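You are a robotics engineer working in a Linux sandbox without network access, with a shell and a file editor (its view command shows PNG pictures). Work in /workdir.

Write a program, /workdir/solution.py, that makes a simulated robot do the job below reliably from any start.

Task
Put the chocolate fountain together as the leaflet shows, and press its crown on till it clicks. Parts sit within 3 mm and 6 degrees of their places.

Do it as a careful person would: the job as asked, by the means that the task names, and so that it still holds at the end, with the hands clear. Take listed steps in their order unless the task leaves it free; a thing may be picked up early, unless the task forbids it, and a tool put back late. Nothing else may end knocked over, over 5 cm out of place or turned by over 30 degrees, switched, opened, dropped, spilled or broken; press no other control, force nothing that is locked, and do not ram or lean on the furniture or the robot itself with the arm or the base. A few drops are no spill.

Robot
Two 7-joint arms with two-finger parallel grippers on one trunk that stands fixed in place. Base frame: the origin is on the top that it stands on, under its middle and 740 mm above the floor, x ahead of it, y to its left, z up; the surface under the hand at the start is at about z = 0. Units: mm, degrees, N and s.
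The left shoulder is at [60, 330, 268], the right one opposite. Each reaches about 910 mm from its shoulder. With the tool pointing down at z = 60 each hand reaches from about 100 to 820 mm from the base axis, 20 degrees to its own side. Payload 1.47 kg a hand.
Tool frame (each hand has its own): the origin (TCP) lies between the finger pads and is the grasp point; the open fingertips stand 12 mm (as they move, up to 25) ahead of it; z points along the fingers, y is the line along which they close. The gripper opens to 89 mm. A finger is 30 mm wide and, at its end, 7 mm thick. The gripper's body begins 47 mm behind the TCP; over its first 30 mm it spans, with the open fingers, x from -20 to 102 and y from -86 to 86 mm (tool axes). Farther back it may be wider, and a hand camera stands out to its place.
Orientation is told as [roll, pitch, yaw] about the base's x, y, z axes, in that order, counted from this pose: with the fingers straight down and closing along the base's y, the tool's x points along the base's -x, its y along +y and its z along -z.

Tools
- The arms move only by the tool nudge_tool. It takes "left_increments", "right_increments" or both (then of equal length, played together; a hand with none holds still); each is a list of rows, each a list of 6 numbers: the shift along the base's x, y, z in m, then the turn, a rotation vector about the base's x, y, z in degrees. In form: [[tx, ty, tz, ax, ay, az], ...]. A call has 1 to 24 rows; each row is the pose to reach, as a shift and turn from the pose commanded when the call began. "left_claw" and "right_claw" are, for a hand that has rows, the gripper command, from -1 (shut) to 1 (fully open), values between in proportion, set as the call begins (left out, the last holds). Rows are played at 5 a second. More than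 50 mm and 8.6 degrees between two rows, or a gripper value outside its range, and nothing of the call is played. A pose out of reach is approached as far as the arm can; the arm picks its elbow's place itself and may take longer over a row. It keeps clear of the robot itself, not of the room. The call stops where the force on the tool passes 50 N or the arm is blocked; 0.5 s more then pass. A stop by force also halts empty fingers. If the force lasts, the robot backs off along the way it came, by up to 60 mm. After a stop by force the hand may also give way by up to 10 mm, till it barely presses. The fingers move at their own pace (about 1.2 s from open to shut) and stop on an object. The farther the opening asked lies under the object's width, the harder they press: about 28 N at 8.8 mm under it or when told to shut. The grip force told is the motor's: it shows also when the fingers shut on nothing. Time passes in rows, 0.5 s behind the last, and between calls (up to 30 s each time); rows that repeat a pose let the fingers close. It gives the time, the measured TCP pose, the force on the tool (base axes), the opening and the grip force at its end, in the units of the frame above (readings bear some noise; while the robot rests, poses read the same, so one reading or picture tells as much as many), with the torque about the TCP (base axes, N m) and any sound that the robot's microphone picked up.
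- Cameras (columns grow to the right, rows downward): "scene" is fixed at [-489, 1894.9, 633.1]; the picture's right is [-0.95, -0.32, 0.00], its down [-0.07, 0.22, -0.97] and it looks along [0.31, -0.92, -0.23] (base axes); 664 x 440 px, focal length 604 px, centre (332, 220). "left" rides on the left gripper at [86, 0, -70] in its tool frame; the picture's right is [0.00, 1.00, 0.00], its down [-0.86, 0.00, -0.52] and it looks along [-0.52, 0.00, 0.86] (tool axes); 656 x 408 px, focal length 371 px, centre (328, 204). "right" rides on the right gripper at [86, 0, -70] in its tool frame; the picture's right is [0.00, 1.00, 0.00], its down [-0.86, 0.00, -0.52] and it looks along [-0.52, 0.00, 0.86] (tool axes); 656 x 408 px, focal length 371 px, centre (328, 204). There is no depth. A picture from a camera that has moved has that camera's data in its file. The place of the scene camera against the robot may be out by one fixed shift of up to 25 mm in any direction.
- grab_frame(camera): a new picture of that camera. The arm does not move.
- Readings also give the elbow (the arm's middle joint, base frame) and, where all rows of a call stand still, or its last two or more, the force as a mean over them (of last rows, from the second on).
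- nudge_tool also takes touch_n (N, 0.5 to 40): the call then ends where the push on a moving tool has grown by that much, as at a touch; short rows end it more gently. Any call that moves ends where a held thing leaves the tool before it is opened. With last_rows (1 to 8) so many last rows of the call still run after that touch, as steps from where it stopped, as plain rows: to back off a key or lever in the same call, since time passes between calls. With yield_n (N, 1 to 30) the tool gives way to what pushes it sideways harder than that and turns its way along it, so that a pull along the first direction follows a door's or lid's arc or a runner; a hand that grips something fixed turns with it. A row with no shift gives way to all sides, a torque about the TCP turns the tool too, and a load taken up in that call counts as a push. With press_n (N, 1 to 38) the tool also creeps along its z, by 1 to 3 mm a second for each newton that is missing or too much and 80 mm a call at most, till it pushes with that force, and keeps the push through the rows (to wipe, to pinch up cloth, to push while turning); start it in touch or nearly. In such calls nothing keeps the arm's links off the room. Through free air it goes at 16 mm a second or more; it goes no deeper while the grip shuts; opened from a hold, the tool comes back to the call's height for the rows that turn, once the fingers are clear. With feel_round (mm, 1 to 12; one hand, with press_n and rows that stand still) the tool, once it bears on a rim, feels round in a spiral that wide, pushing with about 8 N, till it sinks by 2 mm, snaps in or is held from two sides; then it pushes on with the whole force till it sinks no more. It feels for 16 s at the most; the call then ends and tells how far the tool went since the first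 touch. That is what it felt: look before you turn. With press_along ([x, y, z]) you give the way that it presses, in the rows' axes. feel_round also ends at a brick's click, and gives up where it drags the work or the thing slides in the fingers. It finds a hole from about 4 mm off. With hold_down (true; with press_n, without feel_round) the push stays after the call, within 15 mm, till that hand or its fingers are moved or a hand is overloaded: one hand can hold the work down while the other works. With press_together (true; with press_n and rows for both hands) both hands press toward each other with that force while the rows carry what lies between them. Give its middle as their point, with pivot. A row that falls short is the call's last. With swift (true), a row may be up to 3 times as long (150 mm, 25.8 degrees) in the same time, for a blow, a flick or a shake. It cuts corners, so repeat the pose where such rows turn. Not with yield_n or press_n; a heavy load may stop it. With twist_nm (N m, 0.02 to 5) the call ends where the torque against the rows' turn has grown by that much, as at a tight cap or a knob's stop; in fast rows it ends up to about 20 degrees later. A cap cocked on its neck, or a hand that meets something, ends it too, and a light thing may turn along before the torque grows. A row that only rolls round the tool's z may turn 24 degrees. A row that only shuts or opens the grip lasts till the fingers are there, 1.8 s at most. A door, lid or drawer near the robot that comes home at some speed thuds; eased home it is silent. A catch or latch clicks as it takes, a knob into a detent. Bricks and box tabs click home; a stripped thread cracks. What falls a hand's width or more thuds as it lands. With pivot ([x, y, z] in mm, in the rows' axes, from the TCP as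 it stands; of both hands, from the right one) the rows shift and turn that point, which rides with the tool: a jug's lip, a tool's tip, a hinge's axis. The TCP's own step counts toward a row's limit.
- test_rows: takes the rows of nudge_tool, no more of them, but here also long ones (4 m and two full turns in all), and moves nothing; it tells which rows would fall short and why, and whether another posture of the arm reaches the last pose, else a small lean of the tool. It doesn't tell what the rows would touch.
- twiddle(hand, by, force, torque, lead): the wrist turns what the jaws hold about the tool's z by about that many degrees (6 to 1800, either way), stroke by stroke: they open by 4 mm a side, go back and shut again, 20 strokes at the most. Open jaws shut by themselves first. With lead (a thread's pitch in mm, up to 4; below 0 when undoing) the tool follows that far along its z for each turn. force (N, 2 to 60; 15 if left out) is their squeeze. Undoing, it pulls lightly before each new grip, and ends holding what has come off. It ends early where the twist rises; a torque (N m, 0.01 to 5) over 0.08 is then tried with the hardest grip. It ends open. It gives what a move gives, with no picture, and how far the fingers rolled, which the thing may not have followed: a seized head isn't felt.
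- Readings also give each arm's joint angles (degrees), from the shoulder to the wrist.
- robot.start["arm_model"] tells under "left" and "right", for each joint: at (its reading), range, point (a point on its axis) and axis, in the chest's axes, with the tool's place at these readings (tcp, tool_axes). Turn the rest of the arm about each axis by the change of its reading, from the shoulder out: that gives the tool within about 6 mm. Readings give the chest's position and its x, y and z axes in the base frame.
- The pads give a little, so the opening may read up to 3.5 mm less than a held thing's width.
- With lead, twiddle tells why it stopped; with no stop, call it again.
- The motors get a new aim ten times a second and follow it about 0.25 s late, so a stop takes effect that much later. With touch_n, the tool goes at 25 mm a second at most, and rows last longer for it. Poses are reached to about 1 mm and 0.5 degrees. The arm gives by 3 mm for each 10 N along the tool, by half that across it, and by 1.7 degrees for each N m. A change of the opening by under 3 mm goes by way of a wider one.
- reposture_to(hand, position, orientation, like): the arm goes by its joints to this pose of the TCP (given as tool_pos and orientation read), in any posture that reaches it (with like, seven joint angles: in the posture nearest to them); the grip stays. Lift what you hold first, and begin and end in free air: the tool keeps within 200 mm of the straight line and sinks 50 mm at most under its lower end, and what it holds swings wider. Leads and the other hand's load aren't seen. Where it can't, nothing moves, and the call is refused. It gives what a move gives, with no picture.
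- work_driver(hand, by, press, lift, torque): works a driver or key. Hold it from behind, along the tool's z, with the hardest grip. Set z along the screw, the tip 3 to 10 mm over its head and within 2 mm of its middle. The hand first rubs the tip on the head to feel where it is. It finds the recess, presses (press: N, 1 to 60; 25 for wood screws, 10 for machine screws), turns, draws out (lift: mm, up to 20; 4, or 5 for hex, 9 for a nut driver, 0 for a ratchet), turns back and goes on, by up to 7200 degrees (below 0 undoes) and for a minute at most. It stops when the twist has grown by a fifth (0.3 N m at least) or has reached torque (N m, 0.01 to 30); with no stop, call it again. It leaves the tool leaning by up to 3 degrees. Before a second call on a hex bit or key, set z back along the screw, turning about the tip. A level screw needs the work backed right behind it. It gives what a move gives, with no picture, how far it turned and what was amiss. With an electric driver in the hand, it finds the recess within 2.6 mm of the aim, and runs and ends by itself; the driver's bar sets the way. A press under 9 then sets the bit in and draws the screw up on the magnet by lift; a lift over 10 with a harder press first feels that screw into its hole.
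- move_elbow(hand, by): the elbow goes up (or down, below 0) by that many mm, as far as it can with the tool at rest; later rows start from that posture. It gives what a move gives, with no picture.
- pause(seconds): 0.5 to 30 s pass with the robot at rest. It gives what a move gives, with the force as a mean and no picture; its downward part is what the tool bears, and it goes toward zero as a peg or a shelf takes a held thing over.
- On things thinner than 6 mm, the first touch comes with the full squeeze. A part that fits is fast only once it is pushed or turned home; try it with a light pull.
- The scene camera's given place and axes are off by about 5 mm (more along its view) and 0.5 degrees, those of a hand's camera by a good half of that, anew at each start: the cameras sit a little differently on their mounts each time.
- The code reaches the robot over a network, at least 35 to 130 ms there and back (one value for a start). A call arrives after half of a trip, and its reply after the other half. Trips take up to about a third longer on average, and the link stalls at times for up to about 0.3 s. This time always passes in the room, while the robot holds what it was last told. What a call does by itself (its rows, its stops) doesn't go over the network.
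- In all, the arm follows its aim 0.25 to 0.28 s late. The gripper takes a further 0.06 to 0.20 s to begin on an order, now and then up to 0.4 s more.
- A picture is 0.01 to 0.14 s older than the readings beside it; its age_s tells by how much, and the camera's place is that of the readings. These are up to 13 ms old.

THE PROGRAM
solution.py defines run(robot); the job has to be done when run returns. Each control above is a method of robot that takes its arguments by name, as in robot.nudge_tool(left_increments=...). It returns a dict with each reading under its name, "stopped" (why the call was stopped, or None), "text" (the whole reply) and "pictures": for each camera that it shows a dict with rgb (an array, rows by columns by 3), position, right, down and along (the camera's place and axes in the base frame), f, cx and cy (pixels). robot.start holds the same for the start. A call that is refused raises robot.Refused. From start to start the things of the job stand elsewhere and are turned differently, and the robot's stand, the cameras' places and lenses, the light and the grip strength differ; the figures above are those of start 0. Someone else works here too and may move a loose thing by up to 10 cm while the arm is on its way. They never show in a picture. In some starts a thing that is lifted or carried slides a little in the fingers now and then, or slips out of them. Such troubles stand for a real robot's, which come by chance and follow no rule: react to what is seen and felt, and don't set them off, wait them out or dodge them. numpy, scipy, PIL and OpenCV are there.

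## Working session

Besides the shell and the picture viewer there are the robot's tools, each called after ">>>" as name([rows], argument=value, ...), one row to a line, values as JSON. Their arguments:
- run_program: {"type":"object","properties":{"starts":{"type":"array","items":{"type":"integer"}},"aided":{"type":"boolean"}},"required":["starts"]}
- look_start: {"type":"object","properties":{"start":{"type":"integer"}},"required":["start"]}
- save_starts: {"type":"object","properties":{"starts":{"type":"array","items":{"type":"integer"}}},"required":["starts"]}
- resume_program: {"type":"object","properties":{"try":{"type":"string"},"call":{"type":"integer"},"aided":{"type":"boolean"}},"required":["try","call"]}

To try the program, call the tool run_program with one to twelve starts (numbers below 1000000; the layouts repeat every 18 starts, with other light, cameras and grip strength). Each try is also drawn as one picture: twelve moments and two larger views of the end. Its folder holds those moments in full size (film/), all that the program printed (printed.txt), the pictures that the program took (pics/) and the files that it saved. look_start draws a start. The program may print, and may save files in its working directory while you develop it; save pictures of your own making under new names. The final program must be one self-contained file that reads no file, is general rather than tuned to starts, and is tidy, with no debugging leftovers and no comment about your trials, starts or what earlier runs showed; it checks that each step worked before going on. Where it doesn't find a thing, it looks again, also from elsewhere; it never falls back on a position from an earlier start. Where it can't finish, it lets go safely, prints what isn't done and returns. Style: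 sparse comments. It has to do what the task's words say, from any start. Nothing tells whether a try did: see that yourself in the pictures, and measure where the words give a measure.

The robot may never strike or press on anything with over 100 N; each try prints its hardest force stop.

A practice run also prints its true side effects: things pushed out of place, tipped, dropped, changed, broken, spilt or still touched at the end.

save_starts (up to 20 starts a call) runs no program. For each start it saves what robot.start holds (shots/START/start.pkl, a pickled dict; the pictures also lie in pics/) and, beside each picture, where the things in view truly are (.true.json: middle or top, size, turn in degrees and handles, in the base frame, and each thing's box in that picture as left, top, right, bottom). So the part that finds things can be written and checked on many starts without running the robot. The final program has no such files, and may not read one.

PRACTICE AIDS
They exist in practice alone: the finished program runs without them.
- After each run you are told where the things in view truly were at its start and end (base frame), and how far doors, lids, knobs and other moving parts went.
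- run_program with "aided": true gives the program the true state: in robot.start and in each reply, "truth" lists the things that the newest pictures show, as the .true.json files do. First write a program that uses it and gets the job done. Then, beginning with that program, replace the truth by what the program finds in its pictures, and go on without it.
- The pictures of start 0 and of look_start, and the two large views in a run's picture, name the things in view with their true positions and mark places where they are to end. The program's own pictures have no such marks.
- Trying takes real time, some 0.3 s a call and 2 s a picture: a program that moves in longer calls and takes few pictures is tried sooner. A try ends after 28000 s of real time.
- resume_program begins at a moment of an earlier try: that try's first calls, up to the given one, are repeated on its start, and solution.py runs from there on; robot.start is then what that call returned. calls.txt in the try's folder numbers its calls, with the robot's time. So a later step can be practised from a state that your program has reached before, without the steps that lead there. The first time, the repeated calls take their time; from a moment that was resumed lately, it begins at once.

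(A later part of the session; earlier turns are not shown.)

```bash
cd /workdir && cat build.sh && wc -l dev/p*.py dev/x_log.py && cat dev/p1_kin.py dev/p2_plan.py
```

```text
#!/bin/bash
# build.sh [extra dev modules]
cd /workdir; cat dev/p[0-9]*.py $(for m in "$@"; do echo dev/x_$m.py; done) > solution.py; python -c "import ast;ast.parse(open('solution.py').read())"
  242 dev/p1_kin.py
  120 dev/p2_plan.py
  365 dev/p3a_vis.py
   40 dev/p3b_find.py
  232 dev/p4_cell.py
  153 dev/p5_find.py
  303 dev/p6_job.py
   81 dev/x_log.py
 1536 total
"""Assembles the chocolate fountain: basin, auger, column, three tiers, crown."""
import contextlib
import itertools
import re

import cv2
import numpy as np
from scipy.spatial.transform import Rotation

HANDS = ("left", "right")
UP = np.array([0.0, 0.0, 1.0])
TOOL_DOWN = np.diag([-1.0, 1.0, -1.0])


class Trouble(Exception):
    """A step went wrong and may be tried again."""


class NoWay(Trouble):
    """An arm cannot get to where it is wanted."""


class Hopeless(Exception):
    """The job cannot be finished."""


# ---------------------------------------------------------------- geometry

def turn(axis, angle):
    """Rotation matrices about the x, y or z axis (0, 1, 2); the angle is in degrees."""
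    a = np.radians(np.asarray(angle, float))
    i, j = (axis + 1) % 3, (axis + 2) % 3
    m = np.zeros(a.shape + (3, 3))
    m[..., axis, axis] = 1
    m[..., i, i] = m[..., j, j] = np.cos(a)
    m[..., j, i] = np.sin(a)
    m[..., i, j] = -np.sin(a)
    return m


def from_vector(degrees):
    return Rotation.from_rotvec(degrees, degrees=True).as_matrix()


def to_vector(matrix):
    return Rotation.from_matrix(matrix).as_rotvec(degrees=True)


def attitude(yaw, lean=0.0):
    """Tool axes; a positive lean tips the hand toward its camera's side."""
    return turn(2, yaw) @ TOOL_DOWN @ turn(1, -lean)


def unit(v):
    return v / np.maximum(np.linalg.norm(v, axis=-1, keepdims=True), 1e-9)


def wrap(angle, period=360.0):
    return (angle + period / 2) % period - period / 2


def beads(a, b, radius, spacing=0.9):
    """Spheres (x, y, z, r) that fill the capsule from a to b."""
    n = int(np.ceil(np.linalg.norm(np.subtract(a, b)) / (spacing * radius))) + 1
    return np.c_[np.linspace(a, b, n), np.full(n, radius)]


class Pose:
    """A place and axes. A part's pose bears its name; its place is the middle of its foot."""

    def __init__(self, place, axes=None, name=None):
        self.place = np.array(place, float)
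        self.axes = np.eye(3) if axes is None else axes
        self.name = name

    def __matmul__(self, other):
        return Pose(self.point(other.place), self.axes @ other.axes, other.name)

    def inverse(self):
        return Pose(-self.place @ self.axes, self.axes.T)

    def point(self, local):
        return self.place + local @ self.axes.T

    def local(self, points):
        return (points - self.place) @ self.axes

    def moved(self, shift=0.0, spin=(0, 0, 0), pivot=0.0):
        """Shifted, and turned about the point that lies pivot mm up its axis."""
        rotation, lever = from_vector(spin), self.axes[:, 2] * pivot
        return Pose(self.place + shift + lever - rotation @ lever, rotation @ self.axes, self.name)

    def at(self, height):
        return self.place + self.axes[:, 2] * height

    @property
    def shape(self):
        return SHAPES[self.name]

    @property
    def middle(self):
        return self.at(self.shape.height / 2)

    @property
    def tilt(self):
        return np.degrees(np.arccos(np.clip(self.axes[2, 2], -1, 1)))


# -------------------------------------------------------------- kinematics

# The right arm with all joints at zero, from its shoulder; the left arm is its mirror image.
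JOINT_POINTS = np.array([[0, 0, 0], [0, 0, 0], [0, 0, 293], [52.5, 0, 293],
                         [-25, 0, 635.5], [-25, 0, 635.5], [-101, 0, 732.5]])
JOINT_AXES = (2, 1, 2, 1, 2, 1, 2)
TCP_POINT = np.array([-101, 0, 882.4])
TCP_AXES = np.diag([-1.0, -1.0, 1.0])
LINK_CAPSULES = [
    (0, (0, 0, -250), (0, 0, -110), 50), (1, (0, 0, -70), (0, 0, 0), 49),
    (1, (0, 35, 0), (0, 75, 0), 50), (2, (0, 80, 40), (0, 80, 120), 46),
    (2, (0, 40, 120), (0, 0, 120), 49), (2, (0, 0, 160), (0, 0, 200), 49),
    (3, (10, 0, 240), (45, 15, 293), 52), (3, (52, -30, 293), (52, -70, 293), 49),
    (4, (30, -75, 325), (-25, -75, 390), 44), (4, (-25, -35, 390), (-25, 0, 390), 47),
    (4, (-25, 0, 435), (-25, 0, 480), 47), (5, (-25, -25, 520), (-25, -55, 560), 38),
    (5, (-25, -58, 598), (-25, -58, 635), 40), (5, (-25, -15, 635), (-25, 35, 635), 44),
    (6, (-63, 20, 635), (-101, 0, 635), 44), (6, (-101, 0, 675), (-101, 0, 730), 42)]
LINK_BALLS = np.vstack([beads(a, b, r) for _, a, b, r in LINK_CAPSULES])
LINK_OF_BALL = np.concatenate([[k] * len(beads(a, b, r)) for k, a, b, r in LINK_CAPSULES])
# The first balls lie on the first joint's axis and stay where they are.
TRUNK_BALLS = int((np.cumsum(np.abs(LINK_BALLS[:, :2]).sum(1)) == 0).sum())
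MAST = np.vstack([beads((0, 0, 20), (0, 0, 80), 54), beads((-70, 0, 115), (50, 0, 115), 33),
                  beads((0, 0, 135), (-138, 0, 735), 28, 1.2), [[-100, 0, 850, 110]]])


def tip_reach(gap):
    """How far the fingertips stand ahead of the TCP at this opening."""
    return 25.0 - 13.0 * (gap / 89.0) ** 2.5


def hand_balls(gap):
    """Spheres round the gripper and its camera, in the tool frame."""
    tip = tip_reach(gap)
    balls = [beads((0, 0, -120), (0, 0, -112), 42), beads((0, -28, -92), (0, 28, -92), 30),
             beads((0, -30, -68), (0, 30, -68), 21), beads((88, 0, -84), (98, 0, -84), 23),
             beads((65, 0, -100), (45, 0, -108), 12, 2), beads((-42, 0, -90), (-42, 0, -108), 17, 2)]
    for s in (-1, 1):
        y = s * (gap / 2 + 7)
        balls += [beads((x, y, tip - 8), (x, y + 3 * s, tip - 44), 8, 1.5) for x in (-8, 8)]
        balls.append(beads((0, y + 12 * s, tip - 62), (0, s * (gap / 4 + 42), -72), 20))
    return np.vstack(balls)


class Arm:
    def __init__(self, side, start):
        model = start["arm_model"][side]
        self.mirror = np.array([1.0, -1.0 if side == "left" else 1.0, 1.0])
        self.flip = np.outer(self.mirror, self.mirror)
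        self.shoulder = np.add(model["point"][0], start["chest position"])
        self.low, self.high = np.array(model["range"]).T

    def frames(self, q):
        q = np.atleast_2d(q)
        rot, shift = [np.tile(np.eye(3), (len(q), 1, 1))], [np.zeros((len(q), 3))]
        for point, axis, angle in zip(JOINT_POINTS, JOINT_AXES, q.T):
            rot.append(rot[-1] @ turn(axis, angle))
            shift.append(shift[-1] + (rot[-2] - rot[-1]) @ point)
        return np.stack(rot, 1), np.stack(shift, 1)

    def tool(self, q, frames=None):
        rot, shift = frames or self.frames(q)
        place = (rot[:, 7] @ TCP_POINT + shift[:, 7]) * self.mirror + self.shoulder
        return place, rot[:, 7] @ TCP_AXES * self.flip

    def balls(self, q, on_tool):
        """Centres (postures, balls, 3) and radii of the links' spheres, then the tool's."""
        rot, shift = frames = self.frames(q)
        links = np.einsum("nbij,bj->nbi", rot[:, LINK_OF_BALL], LINK_BALLS[:, :3])
        links = (links + shift[:, LINK_OF_BALL]) * self.mirror + self.shoulder
        place, axes = self.tool(q, frames)
        hand = place[:, None] + on_tool[:, :3] @ axes.transpose(0, 2, 1)
        return np.concatenate([links, hand], 1), np.r_[LINK_BALLS[:, 3], on_tool[:, 3]]

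    def postures(self, place, axes, step=8.0):
        """All postures for a tool pose, with the last joint in steps."""
        q7 = np.arange(self.low[6] + 15, self.high[6] - 14, step)
        r6 = (axes * self.flip) @ TCP_AXES @ turn(2, -q7)
        wrist = (place - self.shoulder) * self.mirror - r6 @ (TCP_POINT - JOINT_POINTS[5])
        upper, fore = JOINT_POINTS[3], JOINT_POINTS[5] - JOINT_POINTS[3]
        bend = ((wrist ** 2).sum(1) - upper @ upper - fore @ fore) / (
            2 * np.linalg.norm(upper) * np.linalg.norm(fore))
        q4 = np.degrees(np.arctan2(upper[0], upper[2]) - np.arctan2(fore[0], fore[2])
                        + np.arccos(np.clip(bend, -1, 1)))
        r34 = turn(1, q4)
        w3, w = unit(upper + r34 @ fore), unit(wrist)
        n3 = np.cross([0, 1, 0], w3)
        lean = (w * r6[:, :, 1]).sum(1)
        across = r6[:, :, 1] - lean[:, None] * w
        swing = -(r34[:, :, 2] * w3).sum(1) * lean / (
            (r34[:, :, 2] * n3).sum(1) * np.linalg.norm(across, axis=1) + 1e-9)
        valid = (np.abs(bend) < 0.97) & (np.abs(swing) < 1)
        swing = np.clip(swing, -1, 1)[:, None]
        found = []
        for side in (1, -1):
            n = swing * unit(across) + side * np.sqrt(1 - swing ** 2) * np.cross(w, unit(across))
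            r3 = np.stack([n, np.cross(w, n), w], 2) @ np.stack([n3, np.cross(w3, n3), w3], 1)
            r56 = (r3 @ r34).transpose(0, 2, 1) @ r6
            q5 = np.arctan2(-r56[:, 0, 1], r56[:, 1, 1])
            q6 = np.arctan2(-r56[:, 2, 0], r56[:, 2, 2])
            for s in (1, -1):
                q123 = [np.arctan2(s * r3[:, 1, 2], s * r3[:, 0, 2]),
                        s * np.arccos(np.clip(r3[:, 2, 2], -1, 1)),
                        np.arctan2(s * r3[:, 2, 1], -s * r3[:, 2, 0])]
                found.append(np.c_[np.degrees(q123).T, q4, np.degrees([q5, q6]).T, q7][valid])
        found = np.vstack(found)
        return found[self.slack(found) > 8]

    def slack(self, q):
        return np.minimum(q - self.low, self.high - q).min(-1)

    def follow(self, q, place, axes, steps=4):
        """The postures (postures, steps, 7) passed when the tool goes straight to a pose."""
        q = np.array(np.atleast_2d(q), float)
        here, facing = self.tool(q)
        spin = to_vector(axes @ facing.transpose(0, 2, 1))
        passed = []
        for k in range(1, steps + 1):
            aim = here + (place - here) * k / steps
            aim_axes = from_vector(spin * k / steps) @ facing
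            for _ in range(3):
                rot, shift = frames = self.frames(q)
                p, r = self.tool(q, frames)
                error = np.c_[(aim - p) * self.mirror / 300, self.mirror * self.mirror[1]
                              * np.radians(to_vector(aim_axes @ r.transpose(0, 2, 1)))]
                hinge = np.stack([rot[:, i, :, a] for i, a in enumerate(JOINT_AXES)], 1)
                pivot = np.einsum("nbij,bj->nbi", rot[:, :7], JOINT_POINTS) + shift[:, :7]
                lever = ((p - self.shoulder) * self.mirror)[:, None] - pivot
                jac = np.concatenate([np.cross(hinge, lever) / 300, hinge], 2)
                gram = jac.transpose(0, 2, 1) @ jac + 1e-4 * np.eye(6)
                q += np.degrees(jac @ np.linalg.solve(gram, error[..., None]))[..., 0]
            passed.append(q.copy())
        passed = np.stack(passed, 1)
        passed[np.linalg.norm(self.tool(q)[0] - place, axis=1) > 2] = 999
        return passed


# ---------------------------------------------------------------- planning

# Room to keep from: the bench, the side wall, the back of the bench, the parts, the rest of
# the robot, and the arm itself.
MARGINS = np.array([4.0, 10.0, 4.0, 8.0, 23.0, 24.0])
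COMFORT = np.array([15.0, 40.0, 45.0, 30.0, 55.0, 50.0])
# The side wall and the leaflet's foot are taken to be this near, unless parts stand beyond.
NEAREST_WALL, NEAREST_BACK = -490.0, 460.0


def apart(a, ra, b, rb):
    """Smallest gap between the spheres a (postures, balls, 3) and b (..., balls, 3)."""
    square = ((a ** 2).sum(-1)[..., None] + (b ** 2).sum(-1)[..., None, :]
              - 2 * a @ np.swapaxes(b, -1, -2))
    return (np.sqrt(np.maximum(square, 0)) - ra[:, None] - rb).min((1, 2))


class Space:
    """What one arm has to keep clear of. Drums are upright cylinders: x, y, r, top, and 1 for
    those that the hand itself may come close to. Spots are places where parts have stood."""

    def __init__(self, arm, on_tool, drums, others, spots):
        self.arm, self.on_tool = arm, on_tool
        self.drums = np.array(list(drums) + [[0, 0, 0, -999, 0]], float)
        self.others = np.vstack([others, MAST])
        self.wall = min([NEAREST_WALL] + [y - 75 for _, y in spots])
        self.bays = [(x + 45, y) for x, y in spots if x + 45 > NEAREST_BACK]

    def gaps(self, q):
        q = np.atleast_2d(q)
        if len(q) > 400:
            return np.vstack([self.gaps(q[i:i + 400]) for i in range(0, len(q), 400)])
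        every, radii = self.arm.balls(q, self.on_tool)
        link = np.r_[LINK_OF_BALL, np.full(len(self.on_tool), 7)]
        c, r = every[:, TRUNK_BALLS:], radii[TRUNK_BALLS:]
        x, y, z = np.moveaxis(c, -1, 0)
        back = NEAREST_BACK
        for bay_x, bay_y in self.bays:
            back = np.maximum(back, bay_x - np.maximum(np.abs(y - bay_y) - 110, 0))
        # The leaflet leans back from the line x = back; the window is behind it.
        slope = ((back + 0.45 * z - x) * 0.91, back + 170 - x)
        side = np.hypot(x[..., None] - self.drums[:, 0], y[..., None] - self.drums[:, 1])
        side, above = side - self.drums[:, 2], z[..., None] - self.drums[:, 3]
        drums = np.where((side > 0) & (above > 0), np.hypot(side, above), np.maximum(side, above))
        drums += 999 * np.outer(link[TRUNK_BALLS:] == 7, self.drums[:, 4])

        def own(far, near):
            return apart(every[:, far], radii[far], every[:, near], radii[near])

        itself = np.minimum.reduce([own(link >= 6, link <= 3), own(link >= 4, link <= 1),
                                    own(link == 7, link == 4)])
        return np.c_[(z - r).min(1), (y - r).min(1) - self.wall, (np.minimum(*slope) - r).min(1),
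                     (drums.min(2) - r).min(1),
                     apart(c, r, self.others[:, :3], self.others[:, 3]), itself]

    def cost(self, q):
        """How awkward postures are; infinite where they are not clear."""
        q = np.atleast_2d(q)
        gaps, slack = self.gaps(q), self.arm.slack(q)
        tight = np.maximum(COMFORT - gaps, 0) / (COMFORT - MARGINS)
        elbow = self.arm.balls(q, self.on_tool[:0])[0][:, LINK_OF_BALL == 3, 2].mean(1)
        cost = (tight ** 2).sum(1) * 3 + (np.maximum(35 - slack, 0) / 20) ** 2
        cost += (np.maximum(520 - elbow, 0) / 220) ** 2 + (q[:, 4] / 140) ** 2
        return np.where((gaps >= MARGINS).all(1) & (slack > 8), cost, np.inf)

    def route(self, a, b, rng, most_tilt=180.0):
        """Postures that lead from a to b in clear straight joint moves, or None."""
        ends = self.gaps([a, b])
        axes = self.arm.tool([a, b])[1]
        upright = axes[0].T @ UP

        def clear(p, q):
            n = int(np.abs(q - p).max() / 2.5) + 2
            way = np.linspace(p, q, n)
            place, facing = self.arm.tool(way)
            chord = np.linspace(place[0], place[-1], n)
            if (np.linalg.norm(place - chord, axis=1).max() > 160
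                    or place[:, 2].min() < min(place[0, 2], place[-1, 2]) - 35
                    or (facing @ upright)[:, 2].min() < np.cos(np.radians(most_tilt)) - 1e-9):
                return False
            # Close to an end, no more room is asked for than there is at that end.
            need = np.minimum.reduce([
                np.tile(MARGINS + 8, (n, 1)),
                ends[0] - 2 + 0.25 * np.maximum(np.abs(way - a).max(1, keepdims=True) - 15, 0),
                ends[1] - 2 + 0.25 * np.maximum(np.abs(way - b).max(1, keepdims=True) - 15, 0)])
            return all((self.gaps(way[s]) >= need[s]).all() for s in (np.s_[2::5], np.s_[:]))

        if clear(a, b):
            return [b]
        vias = []
        for q in (a, b):
            place, facing = self.arm.tool(q)
            for shift in itertools.product((0, -70), (0, -70, 70), (60, 140)):
                vias.append(self.arm.follow(q, place[0] + shift, facing[0], 2)[0, -1])
        vias = np.array(vias)
        for spread, count in ((12, 120), (25, 200), (45, 400)):
            ends_of = np.vstack([a, vias[:12]]), np.vstack([b, vias[12:]])
            share = rng.random((count, 1))
            more = (ends_of[0][rng.integers(0, 13, count)] * share
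                    + ends_of[1][rng.integers(0, 13, count)] * (1 - share))
            vias = np.vstack([vias, more + rng.normal(0, spread, more.shape)])
            good = vias[self.arm.slack(vias) > 6]
            good = good[(self.gaps(good) > MARGINS + 10).all(1)]
            good = good[(self.arm.tool(good)[1] @ upright)[:, 2] >= np.cos(np.radians(most_tilt))]
            good = good[np.argsort(np.linalg.norm(good - a, axis=1)
                                   + np.linalg.norm(good - b, axis=1))][:spread * 3]
            from_a, to_b = [], []
            for via in good:
                first, second = clear(a, via), clear(via, b)
                if first and second:
                    return [via, b]
                from_a += [via] * first
                to_b += [via] * second
            pairs = sorted(itertools.product(from_a, to_b), key=lambda p: np.abs(p[0] - p[1]).max())
            for p, q in pairs[:spread * 2]:
                if clear(p, q):
                    return [p, q, b]
        return None
```

```bash
cd /workdir && cat dev/p4_cell.py dev/p5_find.py
```

```text
# ------------------------------------------------------------------- robot

YAWS = range(0, 360, 15)


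def other(hand):
    return HANDS[hand == "left"]


def viewpoints(point, distances, leans, yaws=YAWS):
    """Tool poses whose camera looks at the point."""
    facing = [attitude(yaw, lean) for yaw in yaws for lean in leans]
    return [Pose(point - axes @ CAMERA.at(d), axes) for axes in facing for d in distances]


def strain(a, b):
    """How hard the way from one posture to another is; most so if the wrist has to flip."""
    return np.abs(a - b).max(-1) / 150 + 5.0 * (a[..., 5] * b[..., 5] < 0)


def ranked(postures, costs, count=6):
    """The cheapest postures that differ clearly from each other."""
    best = []
    for i in np.argsort(costs):
        if len(best) == count or not np.isfinite(costs[i]):
            break
        if all(np.abs(postures[i] - q).max() > 20 for q in best):
            best.append(postures[i])
    return best


class Cell:
    """The robot, and what it knows of the bench."""

    def __init__(self, robot):
        self.robot, self.reading = robot, robot.start
        self.arms = {hand: Arm(hand, robot.start) for hand in HANDS}
        self.mounts = {hand: np.zeros(6) for hand in HANDS}
        self.loads, self.parts, self.last_seen = {}, {}, {}
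        self.stack = ["base"]
        self.balked = {hand: [] for hand in HANDS}
        self.spots = set()
        self.clicked = False
        self.rng = np.random.default_rng(0)

    def tool(self, hand):
        angles = Rotation.from_euler("xyz", self.reading[hand + "_orientation"], degrees=True)
        return Pose(self.reading[hand + "_tool_pos"], angles.as_matrix() @ TOOL_DOWN)

    def joints(self, hand):
        return np.array(self.reading[hand + "_joint angles"], float)

    def gap(self, hand):
        return self.reading[hand + "_finger_gap"]

    def held(self, hand):
        return self.tool(hand) @ self.loads[hand]

    def things(self):
        return [*self.parts.values(), *(self.held(hand) for hand in self.loads)]

    def resting(self, name, place=(0, 0)):
        """A part upright at a place, in the fountain or else on the bench or a tray."""
        height = SEATS[name] if name in self.stack else 8 if name == "auger" else 2
        return Pose((*place[:2], height), None, name)

    def on_tool(self, hand):
        balls = hand_balls(self.gap(hand))
        return np.vstack([balls, cover(self.loads[hand])]) if hand in self.loads else balls

    def balls(self, hand, postures=None, on_tool=None):
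        centres, radii = self.arms[hand].balls(self.joints(hand) if postures is None else postures,
                                               self.on_tool(hand) if on_tool is None else on_tool)
        return np.c_[centres.reshape(-1, 3), np.tile(radii, len(centres))]

    def space(self, hand, gap=None, near=(), alone=False):
        """The room for an arm as it is; or, with a gap, for its bare hand at work on some parts."""
        standing = [(*drum, name in near) for name, part in self.parts.items()
                    for drum in drums(part)]
        # A part whose place is not known may be anywhere.
        for name in set(SHAPES) - {part.name for part in self.things()}:
            standing.append((0, 0, 2000, self.resting(name).place[2] + SHAPES[name].height, 0))
        self.spots |= {tuple(part.middle[:2].round(-1)) for part in self.parts.values()}
        others = self.balls(other(hand))
        return Space(self.arms[hand], self.on_tool(hand) if gap is None else hand_balls(gap),
                     standing, others[:TRUNK_BALLS] if alone else others, self.spots)

    def call(self, control, **arguments):
        """Runs a control, and tells why it was stopped, if it was."""
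        self.reading = getattr(self.robot, control)(**arguments)
        for sound in re.findall(r"snap|click|pop", "".join(re.findall("heard.*", self.reading["text"]))):
            self.clicked = sound != "pop"
        for hand, load in list(self.loads.items()):
            self.last_seen[load.name] = self.held(hand).middle
            if self.gap(hand) < GRIPS[load.name].width * 0.6 - 1:
                del self.loads[hand]
                raise Trouble(f"the {load.name} slipped out of the fingers")
        return self.reading["stopped"]

    def nudge(self, hand, rows, **options):
        rows = [[*(row[:3] / 1000).tolist(), *row[3:].tolist()] for row in np.array(rows, float)]
        return self.call("nudge_tool", **{hand + "_increments": rows}, **options)

    def glide(self, hand, goal, pace=25.0, touch=None):
        """Moves the tool straight to a pose, pace mm a row. Tells whether a touch ended it."""
        while True:
            tool = self.tool(hand)
            way = np.r_[goal.place - tool.place, to_vector(goal.axes @ tool.axes.T)]
            count = int(max(np.linalg.norm(way[:3]) / pace, np.linalg.norm(way[3:]) / 5)) + 1
            rows = [way * k / count for k in range(1, min(count, 23) + 1)]
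            if self.nudge(hand, rows + rows[-1:], **({"touch_n": touch} if touch else {})):
                if touch:
                    return True
                raise Trouble(f"the {hand} hand was stopped")
            if np.linalg.norm(self.tool(hand).place - tool.place - rows[-1][:3]) > 7:
                self.balked[hand].append(self.joints(hand))
                raise Trouble(f"the {hand} hand fell short")
            if count <= 23:
                return False

    def rise(self, hand, by, pace=25.0):
        self.glide(hand, self.tool(hand).moved(UP * by), pace)

    def back_off(self, hand):
        """Lifts a hand straight up till it is clear of the parts, as far as its arm allows."""
        arm, space, tool, q, by = self.arms[hand], self.space(hand), self.tool(hand), self.joints(hand), 0
        while by < 240 and space.gaps(q)[0, [0, 3, 4]].min() < 25:
            q = arm.follow(q, tool.place + UP * (by + 20), tool.axes, 1)[0, 0]
            if arm.slack(q) < 5:
                break
            by += 20
        if by:
            self.rise(hand, by, 12)

    def set_fingers(self, hand, gap):
        self.nudge(hand, np.zeros((7, 6)), **{hand + "_claw": min(gap / 44.5 - 1, 1.0)})

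    def look(self, hand):
        picture = self.robot.grab_frame(camera=hand)["pictures"][hand]
        robot = [self.balls(h, on_tool=hand_balls(self.gap(h))) for h in HANDS]
        return Shot(picture, self.tool(hand), self.mounts[hand], np.vstack(robot + [MAST]))

    def postures(self, hand, poses):
        return np.vstack([self.arms[hand].postures(pose.place, pose.axes, 12.0) for pose in poses])

    def effort(self, hand, postures):
        return strain(postures, self.joints(hand)) * (1.0 if hand in self.loads else 0.5)

    def travel(self, hand, postures, costs):
        """Takes an arm to the cheapest of the postures that it finds a way to."""
        goals = ranked(postures, costs + self.effort(hand, postures))
        for tilt, goal in itertools.product((25, 110) if hand in self.loads else (180,), goals):
            route = self.space(hand).route(self.joints(hand), goal, self.rng, tilt)
            try:
                for q in route or ():
                    place, axes = self.arms[hand].tool(q)
                    angles = Rotation.from_matrix(axes[0] @ TOOL_DOWN).as_euler("xyz", degrees=True)
                    if self.call("reposture_to", hand=hand, position=place[0].tolist(),
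                                 orientation=angles.tolist(), like=q.tolist()):
                        raise Trouble(f"the {hand} arm was stopped on its way")
            except self.robot.Refused:
                continue
            if route:
                return
        raise NoWay(f"the {hand} arm finds no way")

    def go(self, hand, poses):
        """Takes the tool to any of the poses, with the other arm making room if it must."""
        postures = self.postures(hand, poses)
        costs = self.space(hand, alone=True).cost(postures)
        self.arrive(hand, postures, costs)

    def arrive(self, hand, postures, costs, passing=None):
        if not np.isfinite(costs).any():
            raise NoWay(f"the {hand} hand cannot get there")
        best = np.argmin(costs + self.effort(hand, postures))
        needed = self.balls(hand, postures[best] if passing is None else passing[best])
        if self.crowding(other(hand), None, needed)[0] > 0.5:
            self.park(other(hand), needed)
        space = self.space(hand)
        costs = costs + 0.5 * space.cost(postures)
        if passing is not None:
            room = space.gaps(passing.reshape(-1, 7))[:, 4].reshape(len(costs), -1).min(1)
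            costs = costs + np.maximum(MARGINS[4] - room, 0)
        try:
            self.travel(hand, postures, costs)
        except NoWay:
            self.park(other(hand), np.vstack([needed, self.balls(hand)]))
            self.travel(hand, postures, costs)

    def crowding(self, hand, postures, needed):
        """How much an arm, in these postures, is in the way of some spheres."""
        centres, radii = self.arms[hand].balls(self.joints(hand) if postures is None else postures,
                                               self.on_tool(hand))
        gaps = np.concatenate([apart(c, radii[TRUNK_BALLS:], needed[::2, :3], needed[::2, 3]) for c
                               in np.array_split(centres[:, TRUNK_BALLS:], len(centres) // 100 + 1)])
        return (np.maximum(130 - gaps, 0) / 60) ** 2

    def park(self, hand, needed, poses=None):
        """Takes an arm out of the way of some spheres."""
        side = 1 if hand == "left" else -1
        facing = self.loads[hand].axes.T if hand in self.loads else attitude(0, -15)
        poses = poses or [Pose((x, side * y, z), turn(2, yaw) @ facing) for yaw in YAWS[::3]
                          for x, y, z in ((330, 340, 380), (360, 200, 420), (260, 520, 380),
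                                          (280, 300, 520))]
        postures = self.postures(hand, poses)
        costs = self.space(hand).cost(postures)
        postures, costs = postures[np.argsort(costs)[:300]], np.sort(costs)[:300]
        self.travel(hand, postures, costs + 2 * self.crowding(hand, postures, needed))

    def entries(self, hand, poses, depth, space, twist=False):
        """Postures from which the tool can go straight down by depth to one of the poses,
        their costs, and the postures passed."""
        arm = self.arms[hand]
        low = self.postures(hand, poses)
        costs = space.cost(low)
        low = low[np.argsort(costs)[:min(100, np.isfinite(costs).sum())]]
        if not len(low):
            return low, np.zeros(0), low
        place, axes = arm.tool(low)
        way = np.concatenate([low[:, None], arm.follow(low, place + UP * depth, axes)], 1)
        high = way[:, -1]
        # Joints that turn fast for the tool's way mark a posture that is close to singular.
        haste = np.abs(np.diff(way, axis=1)).max((1, 2)) * (way.shape[1] - 1) / depth
        for angle in (-60, 60) if twist else ():
            way = np.concatenate([way, arm.follow(low, place, turn(2, angle) @ axes, 3)], 1)
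        costs = space.cost(way.reshape(-1, 7)).reshape(len(low), -1).mean(1)
        for q in self.balked[hand]:
            costs += 10 * np.exp(-(np.abs(way - q).max(2).min(1) / 25) ** 2)
        return high, costs + (np.maximum(haste - 0.2, 0) / 0.15) ** 2, way[:, ::2]


# ----------------------------------------------------------------- finding

# Large parts come first: once found, they no longer pass for smaller ones.
FIND_ORDER = ["basin", "base", "large tier", "medium tier", "small tier", "column", "auger", "crown"]
SURVEY = [("right", 300, -330, range(150, 211, 15)), ("left", 250, 100, range(75, 121, 15)),
          ("left", 300, 350, range(165, 211, 15)), ("right", 250, -110, range(240, 286, 15))]
SWEEP = [(200, 300), (200, -300), (330, 0), (170, -500), (170, 500), (400, 300), (400, -330),
         (130, -140), (130, 140)]
# The share of a part's edges that has to show for it to count as seen.
SURE = 0.35


def distance(a, b):
    return np.linalg.norm(a.middle - b.middle)


class Finder(Cell):
    """Keeps track of where the parts are."""

    def free_hand(self, place):
        hand = HANDS[int(place[1] < 40)]
        return other(hand) if hand in self.loads else hand

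    def yaw(self, hand, axes=np.eye(3)):
        facing = axes.T @ self.tool(hand).axes[:, 1]
        return np.degrees(np.arctan2(-facing[0], facing[1]))

    def view(self, hand, point, distances, yaws=YAWS, leans=(-31, -15)):
        self.go(hand, viewpoints(np.array(point, float), distances, leans, yaws))

    def other_yaws(self, hand):
        return [yaw for yaw in YAWS if abs(wrap(yaw - self.yaw(hand))) > 55]

    def note(self, part):
        """Notes where a part is. The parts of the fountain go together."""
        for name in self.stack if part.name in self.stack else ():
            self.parts[name] = self.resting(name, part.place)
        if part.name not in self.stack:
            self.parts[part.name] = part

    def forget(self, name):
        for lost in self.stack if name in self.stack else [name]:
            self.last_seen[lost] = self.parts.pop(lost).middle

    def measure(self, shots, part, reach):
        """Fits a part that is within reach of a pose. Returns what fit does."""
        if part.tilt < 10 and part.place[2] < 15:
            part = self.resting(part.name, part.place)
        step = max(1.5 * min(shot.scale(part.middle) for shot in shots), reach / 30)
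        others = self.things()
        loose = part.name not in self.stack
        found = search(shots, part, others, shifts(reach, step), any_phase=True)
        found = search(shots, found, others, shifts(4, 0.67, 2.0 * loose))
        return fit(shots, found, others, freedom(part, up=2.0 * loose, tilt=1.2 * loose))

    def spot(self, shots, part, reach):
        """The part as measured near a pose, or None if it is not there."""
        found, share, count = self.measure(shots, part, reach)
        return found if share > SURE and count > 30 else None

    def candidates(self, shots, name):
        """Where the pictures may show a part, best first, and whether it is plain to see."""
        group = self.stack if name in self.stack else [name]
        known = [part for part in self.things() if part.name not in group]
        taken = [(0, 0, 55)] + [(*arm.shoulder[:2], 60) for arm in self.arms.values()]
        taken += [(*p.place[:2], p.shape.radius) for p in self.parts.values() if p.name not in group]
        found = []
        for guess, merit in likely_places(shots, self.resting(name), known, taken, 16):
            part, share, count = self.measure(shots, guess, 4)
            # The leaflet's drawings, at the back, look like parts.
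            evidence = (share - 0.2) * np.sqrt(count) * (0.4 if part.place[0] > 495 else 1.0)
            if share > 0.27 and count > 25:
                found.append((evidence, part, merit > 0.36 and evidence > 2.5))
        return [f[1:] for f in sorted(found, key=lambda f: -f[0])]

    def confirm(self, part):
        """Takes a close look at what may be a part. Returns it if it is one."""
        hand = self.free_hand(part.place)
        for leans in ((-60, 0), (-31, -15, 15, 30)):
            with contextlib.suppress(NoWay):
                self.view(hand, part.middle, (210, 260, 320), YAWS, leans)
                break
        else:
            return None
        shot = self.look(hand)
        guesses = [part] + [p for p, _ in self.candidates([shot], part.name)[:2]]
        found, share, count = max((self.measure([shot], guess, 10) for guess in guesses),
                                  key=lambda f: f[1] * (f[2] > 60))
        return found if share > SURE + 0.05 and count > 60 else None

    def sweep(self, name):
        """Pictures of where a part was last seen, then of the whole bench."""
        last = [self.last_seen[name][:2]] * 2 if name in self.last_seen else []
        for x, y in last + SWEEP:
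            hand = self.free_hand((x, y))
            try:
                self.view(hand, (x, y, 0), (420, 480), self.other_yaws(hand), (-45, -31, -15))
            except NoWay:
                continue
            yield self.look(hand)

    def hunt(self, name, shots=()):
        """Looks for a part, from more and more places, till it is found."""
        refuted, seen = [], list(shots)
        for shot in itertools.chain([None] * bool(shots), self.sweep(name)):
            seen += [shot] * bool(shot)
            fresh = [(part, plain) for part, plain in self.candidates(seen, name)
                     if plain or all(distance(part, r) > 25 for r in refuted)]
            for part, plain in fresh[:2]:
                found = part if plain else self.confirm(part)
                if found:
                    return self.note(found)
                refuted.append(part)
        raise Hopeless(f"the {name} is nowhere to be seen")

    def survey(self):
        shots = []
        for hand in HANDS:
            self.set_fingers(hand, 89)
        for hand, x, y, yaws in SURVEY:
            self.view(hand, (x, y, 0), [440], yaws, [-31])
            shots.append(self.look(hand))
        calibrate(shots, [], (16, 10, 5, 3, 2))
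        for name in FIND_ORDER[:5]:
            for part, plain in self.candidates(shots, name)[:1]:
                if plain:
                    self.note(part)
        for part in calibrate(shots, list(self.parts.values()), (4, 3, 2, 1.5)):
            self.note(part)
        for name in FIND_ORDER:
            if name not in self.parts:
                self.hunt(name, shots)

    def watch(self, hand, name):
        """Looks at a part till it is seen to stand still. Returns the last picture."""
        before, misses = None, 0
        for _ in range(8):
            shot = self.look(hand)
            seen = self.spot([shot], self.parts[name], 25)
            for guess, _ in [] if seen else self.candidates([shot], name)[:2]:
                seen = seen or distance(guess, self.parts[name]) < 130 and self.spot([shot], guess, 4)
            if seen:
                self.note(seen)
                if before and distance(seen, before) < 1.5:
                    return shot
            before, misses = seen, misses + (not seen)
            if misses == 3:
                break
            self.call("pause", seconds=0.5)
        self.forget(name)
        raise Trouble(f"the {name} is not where it was")
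```

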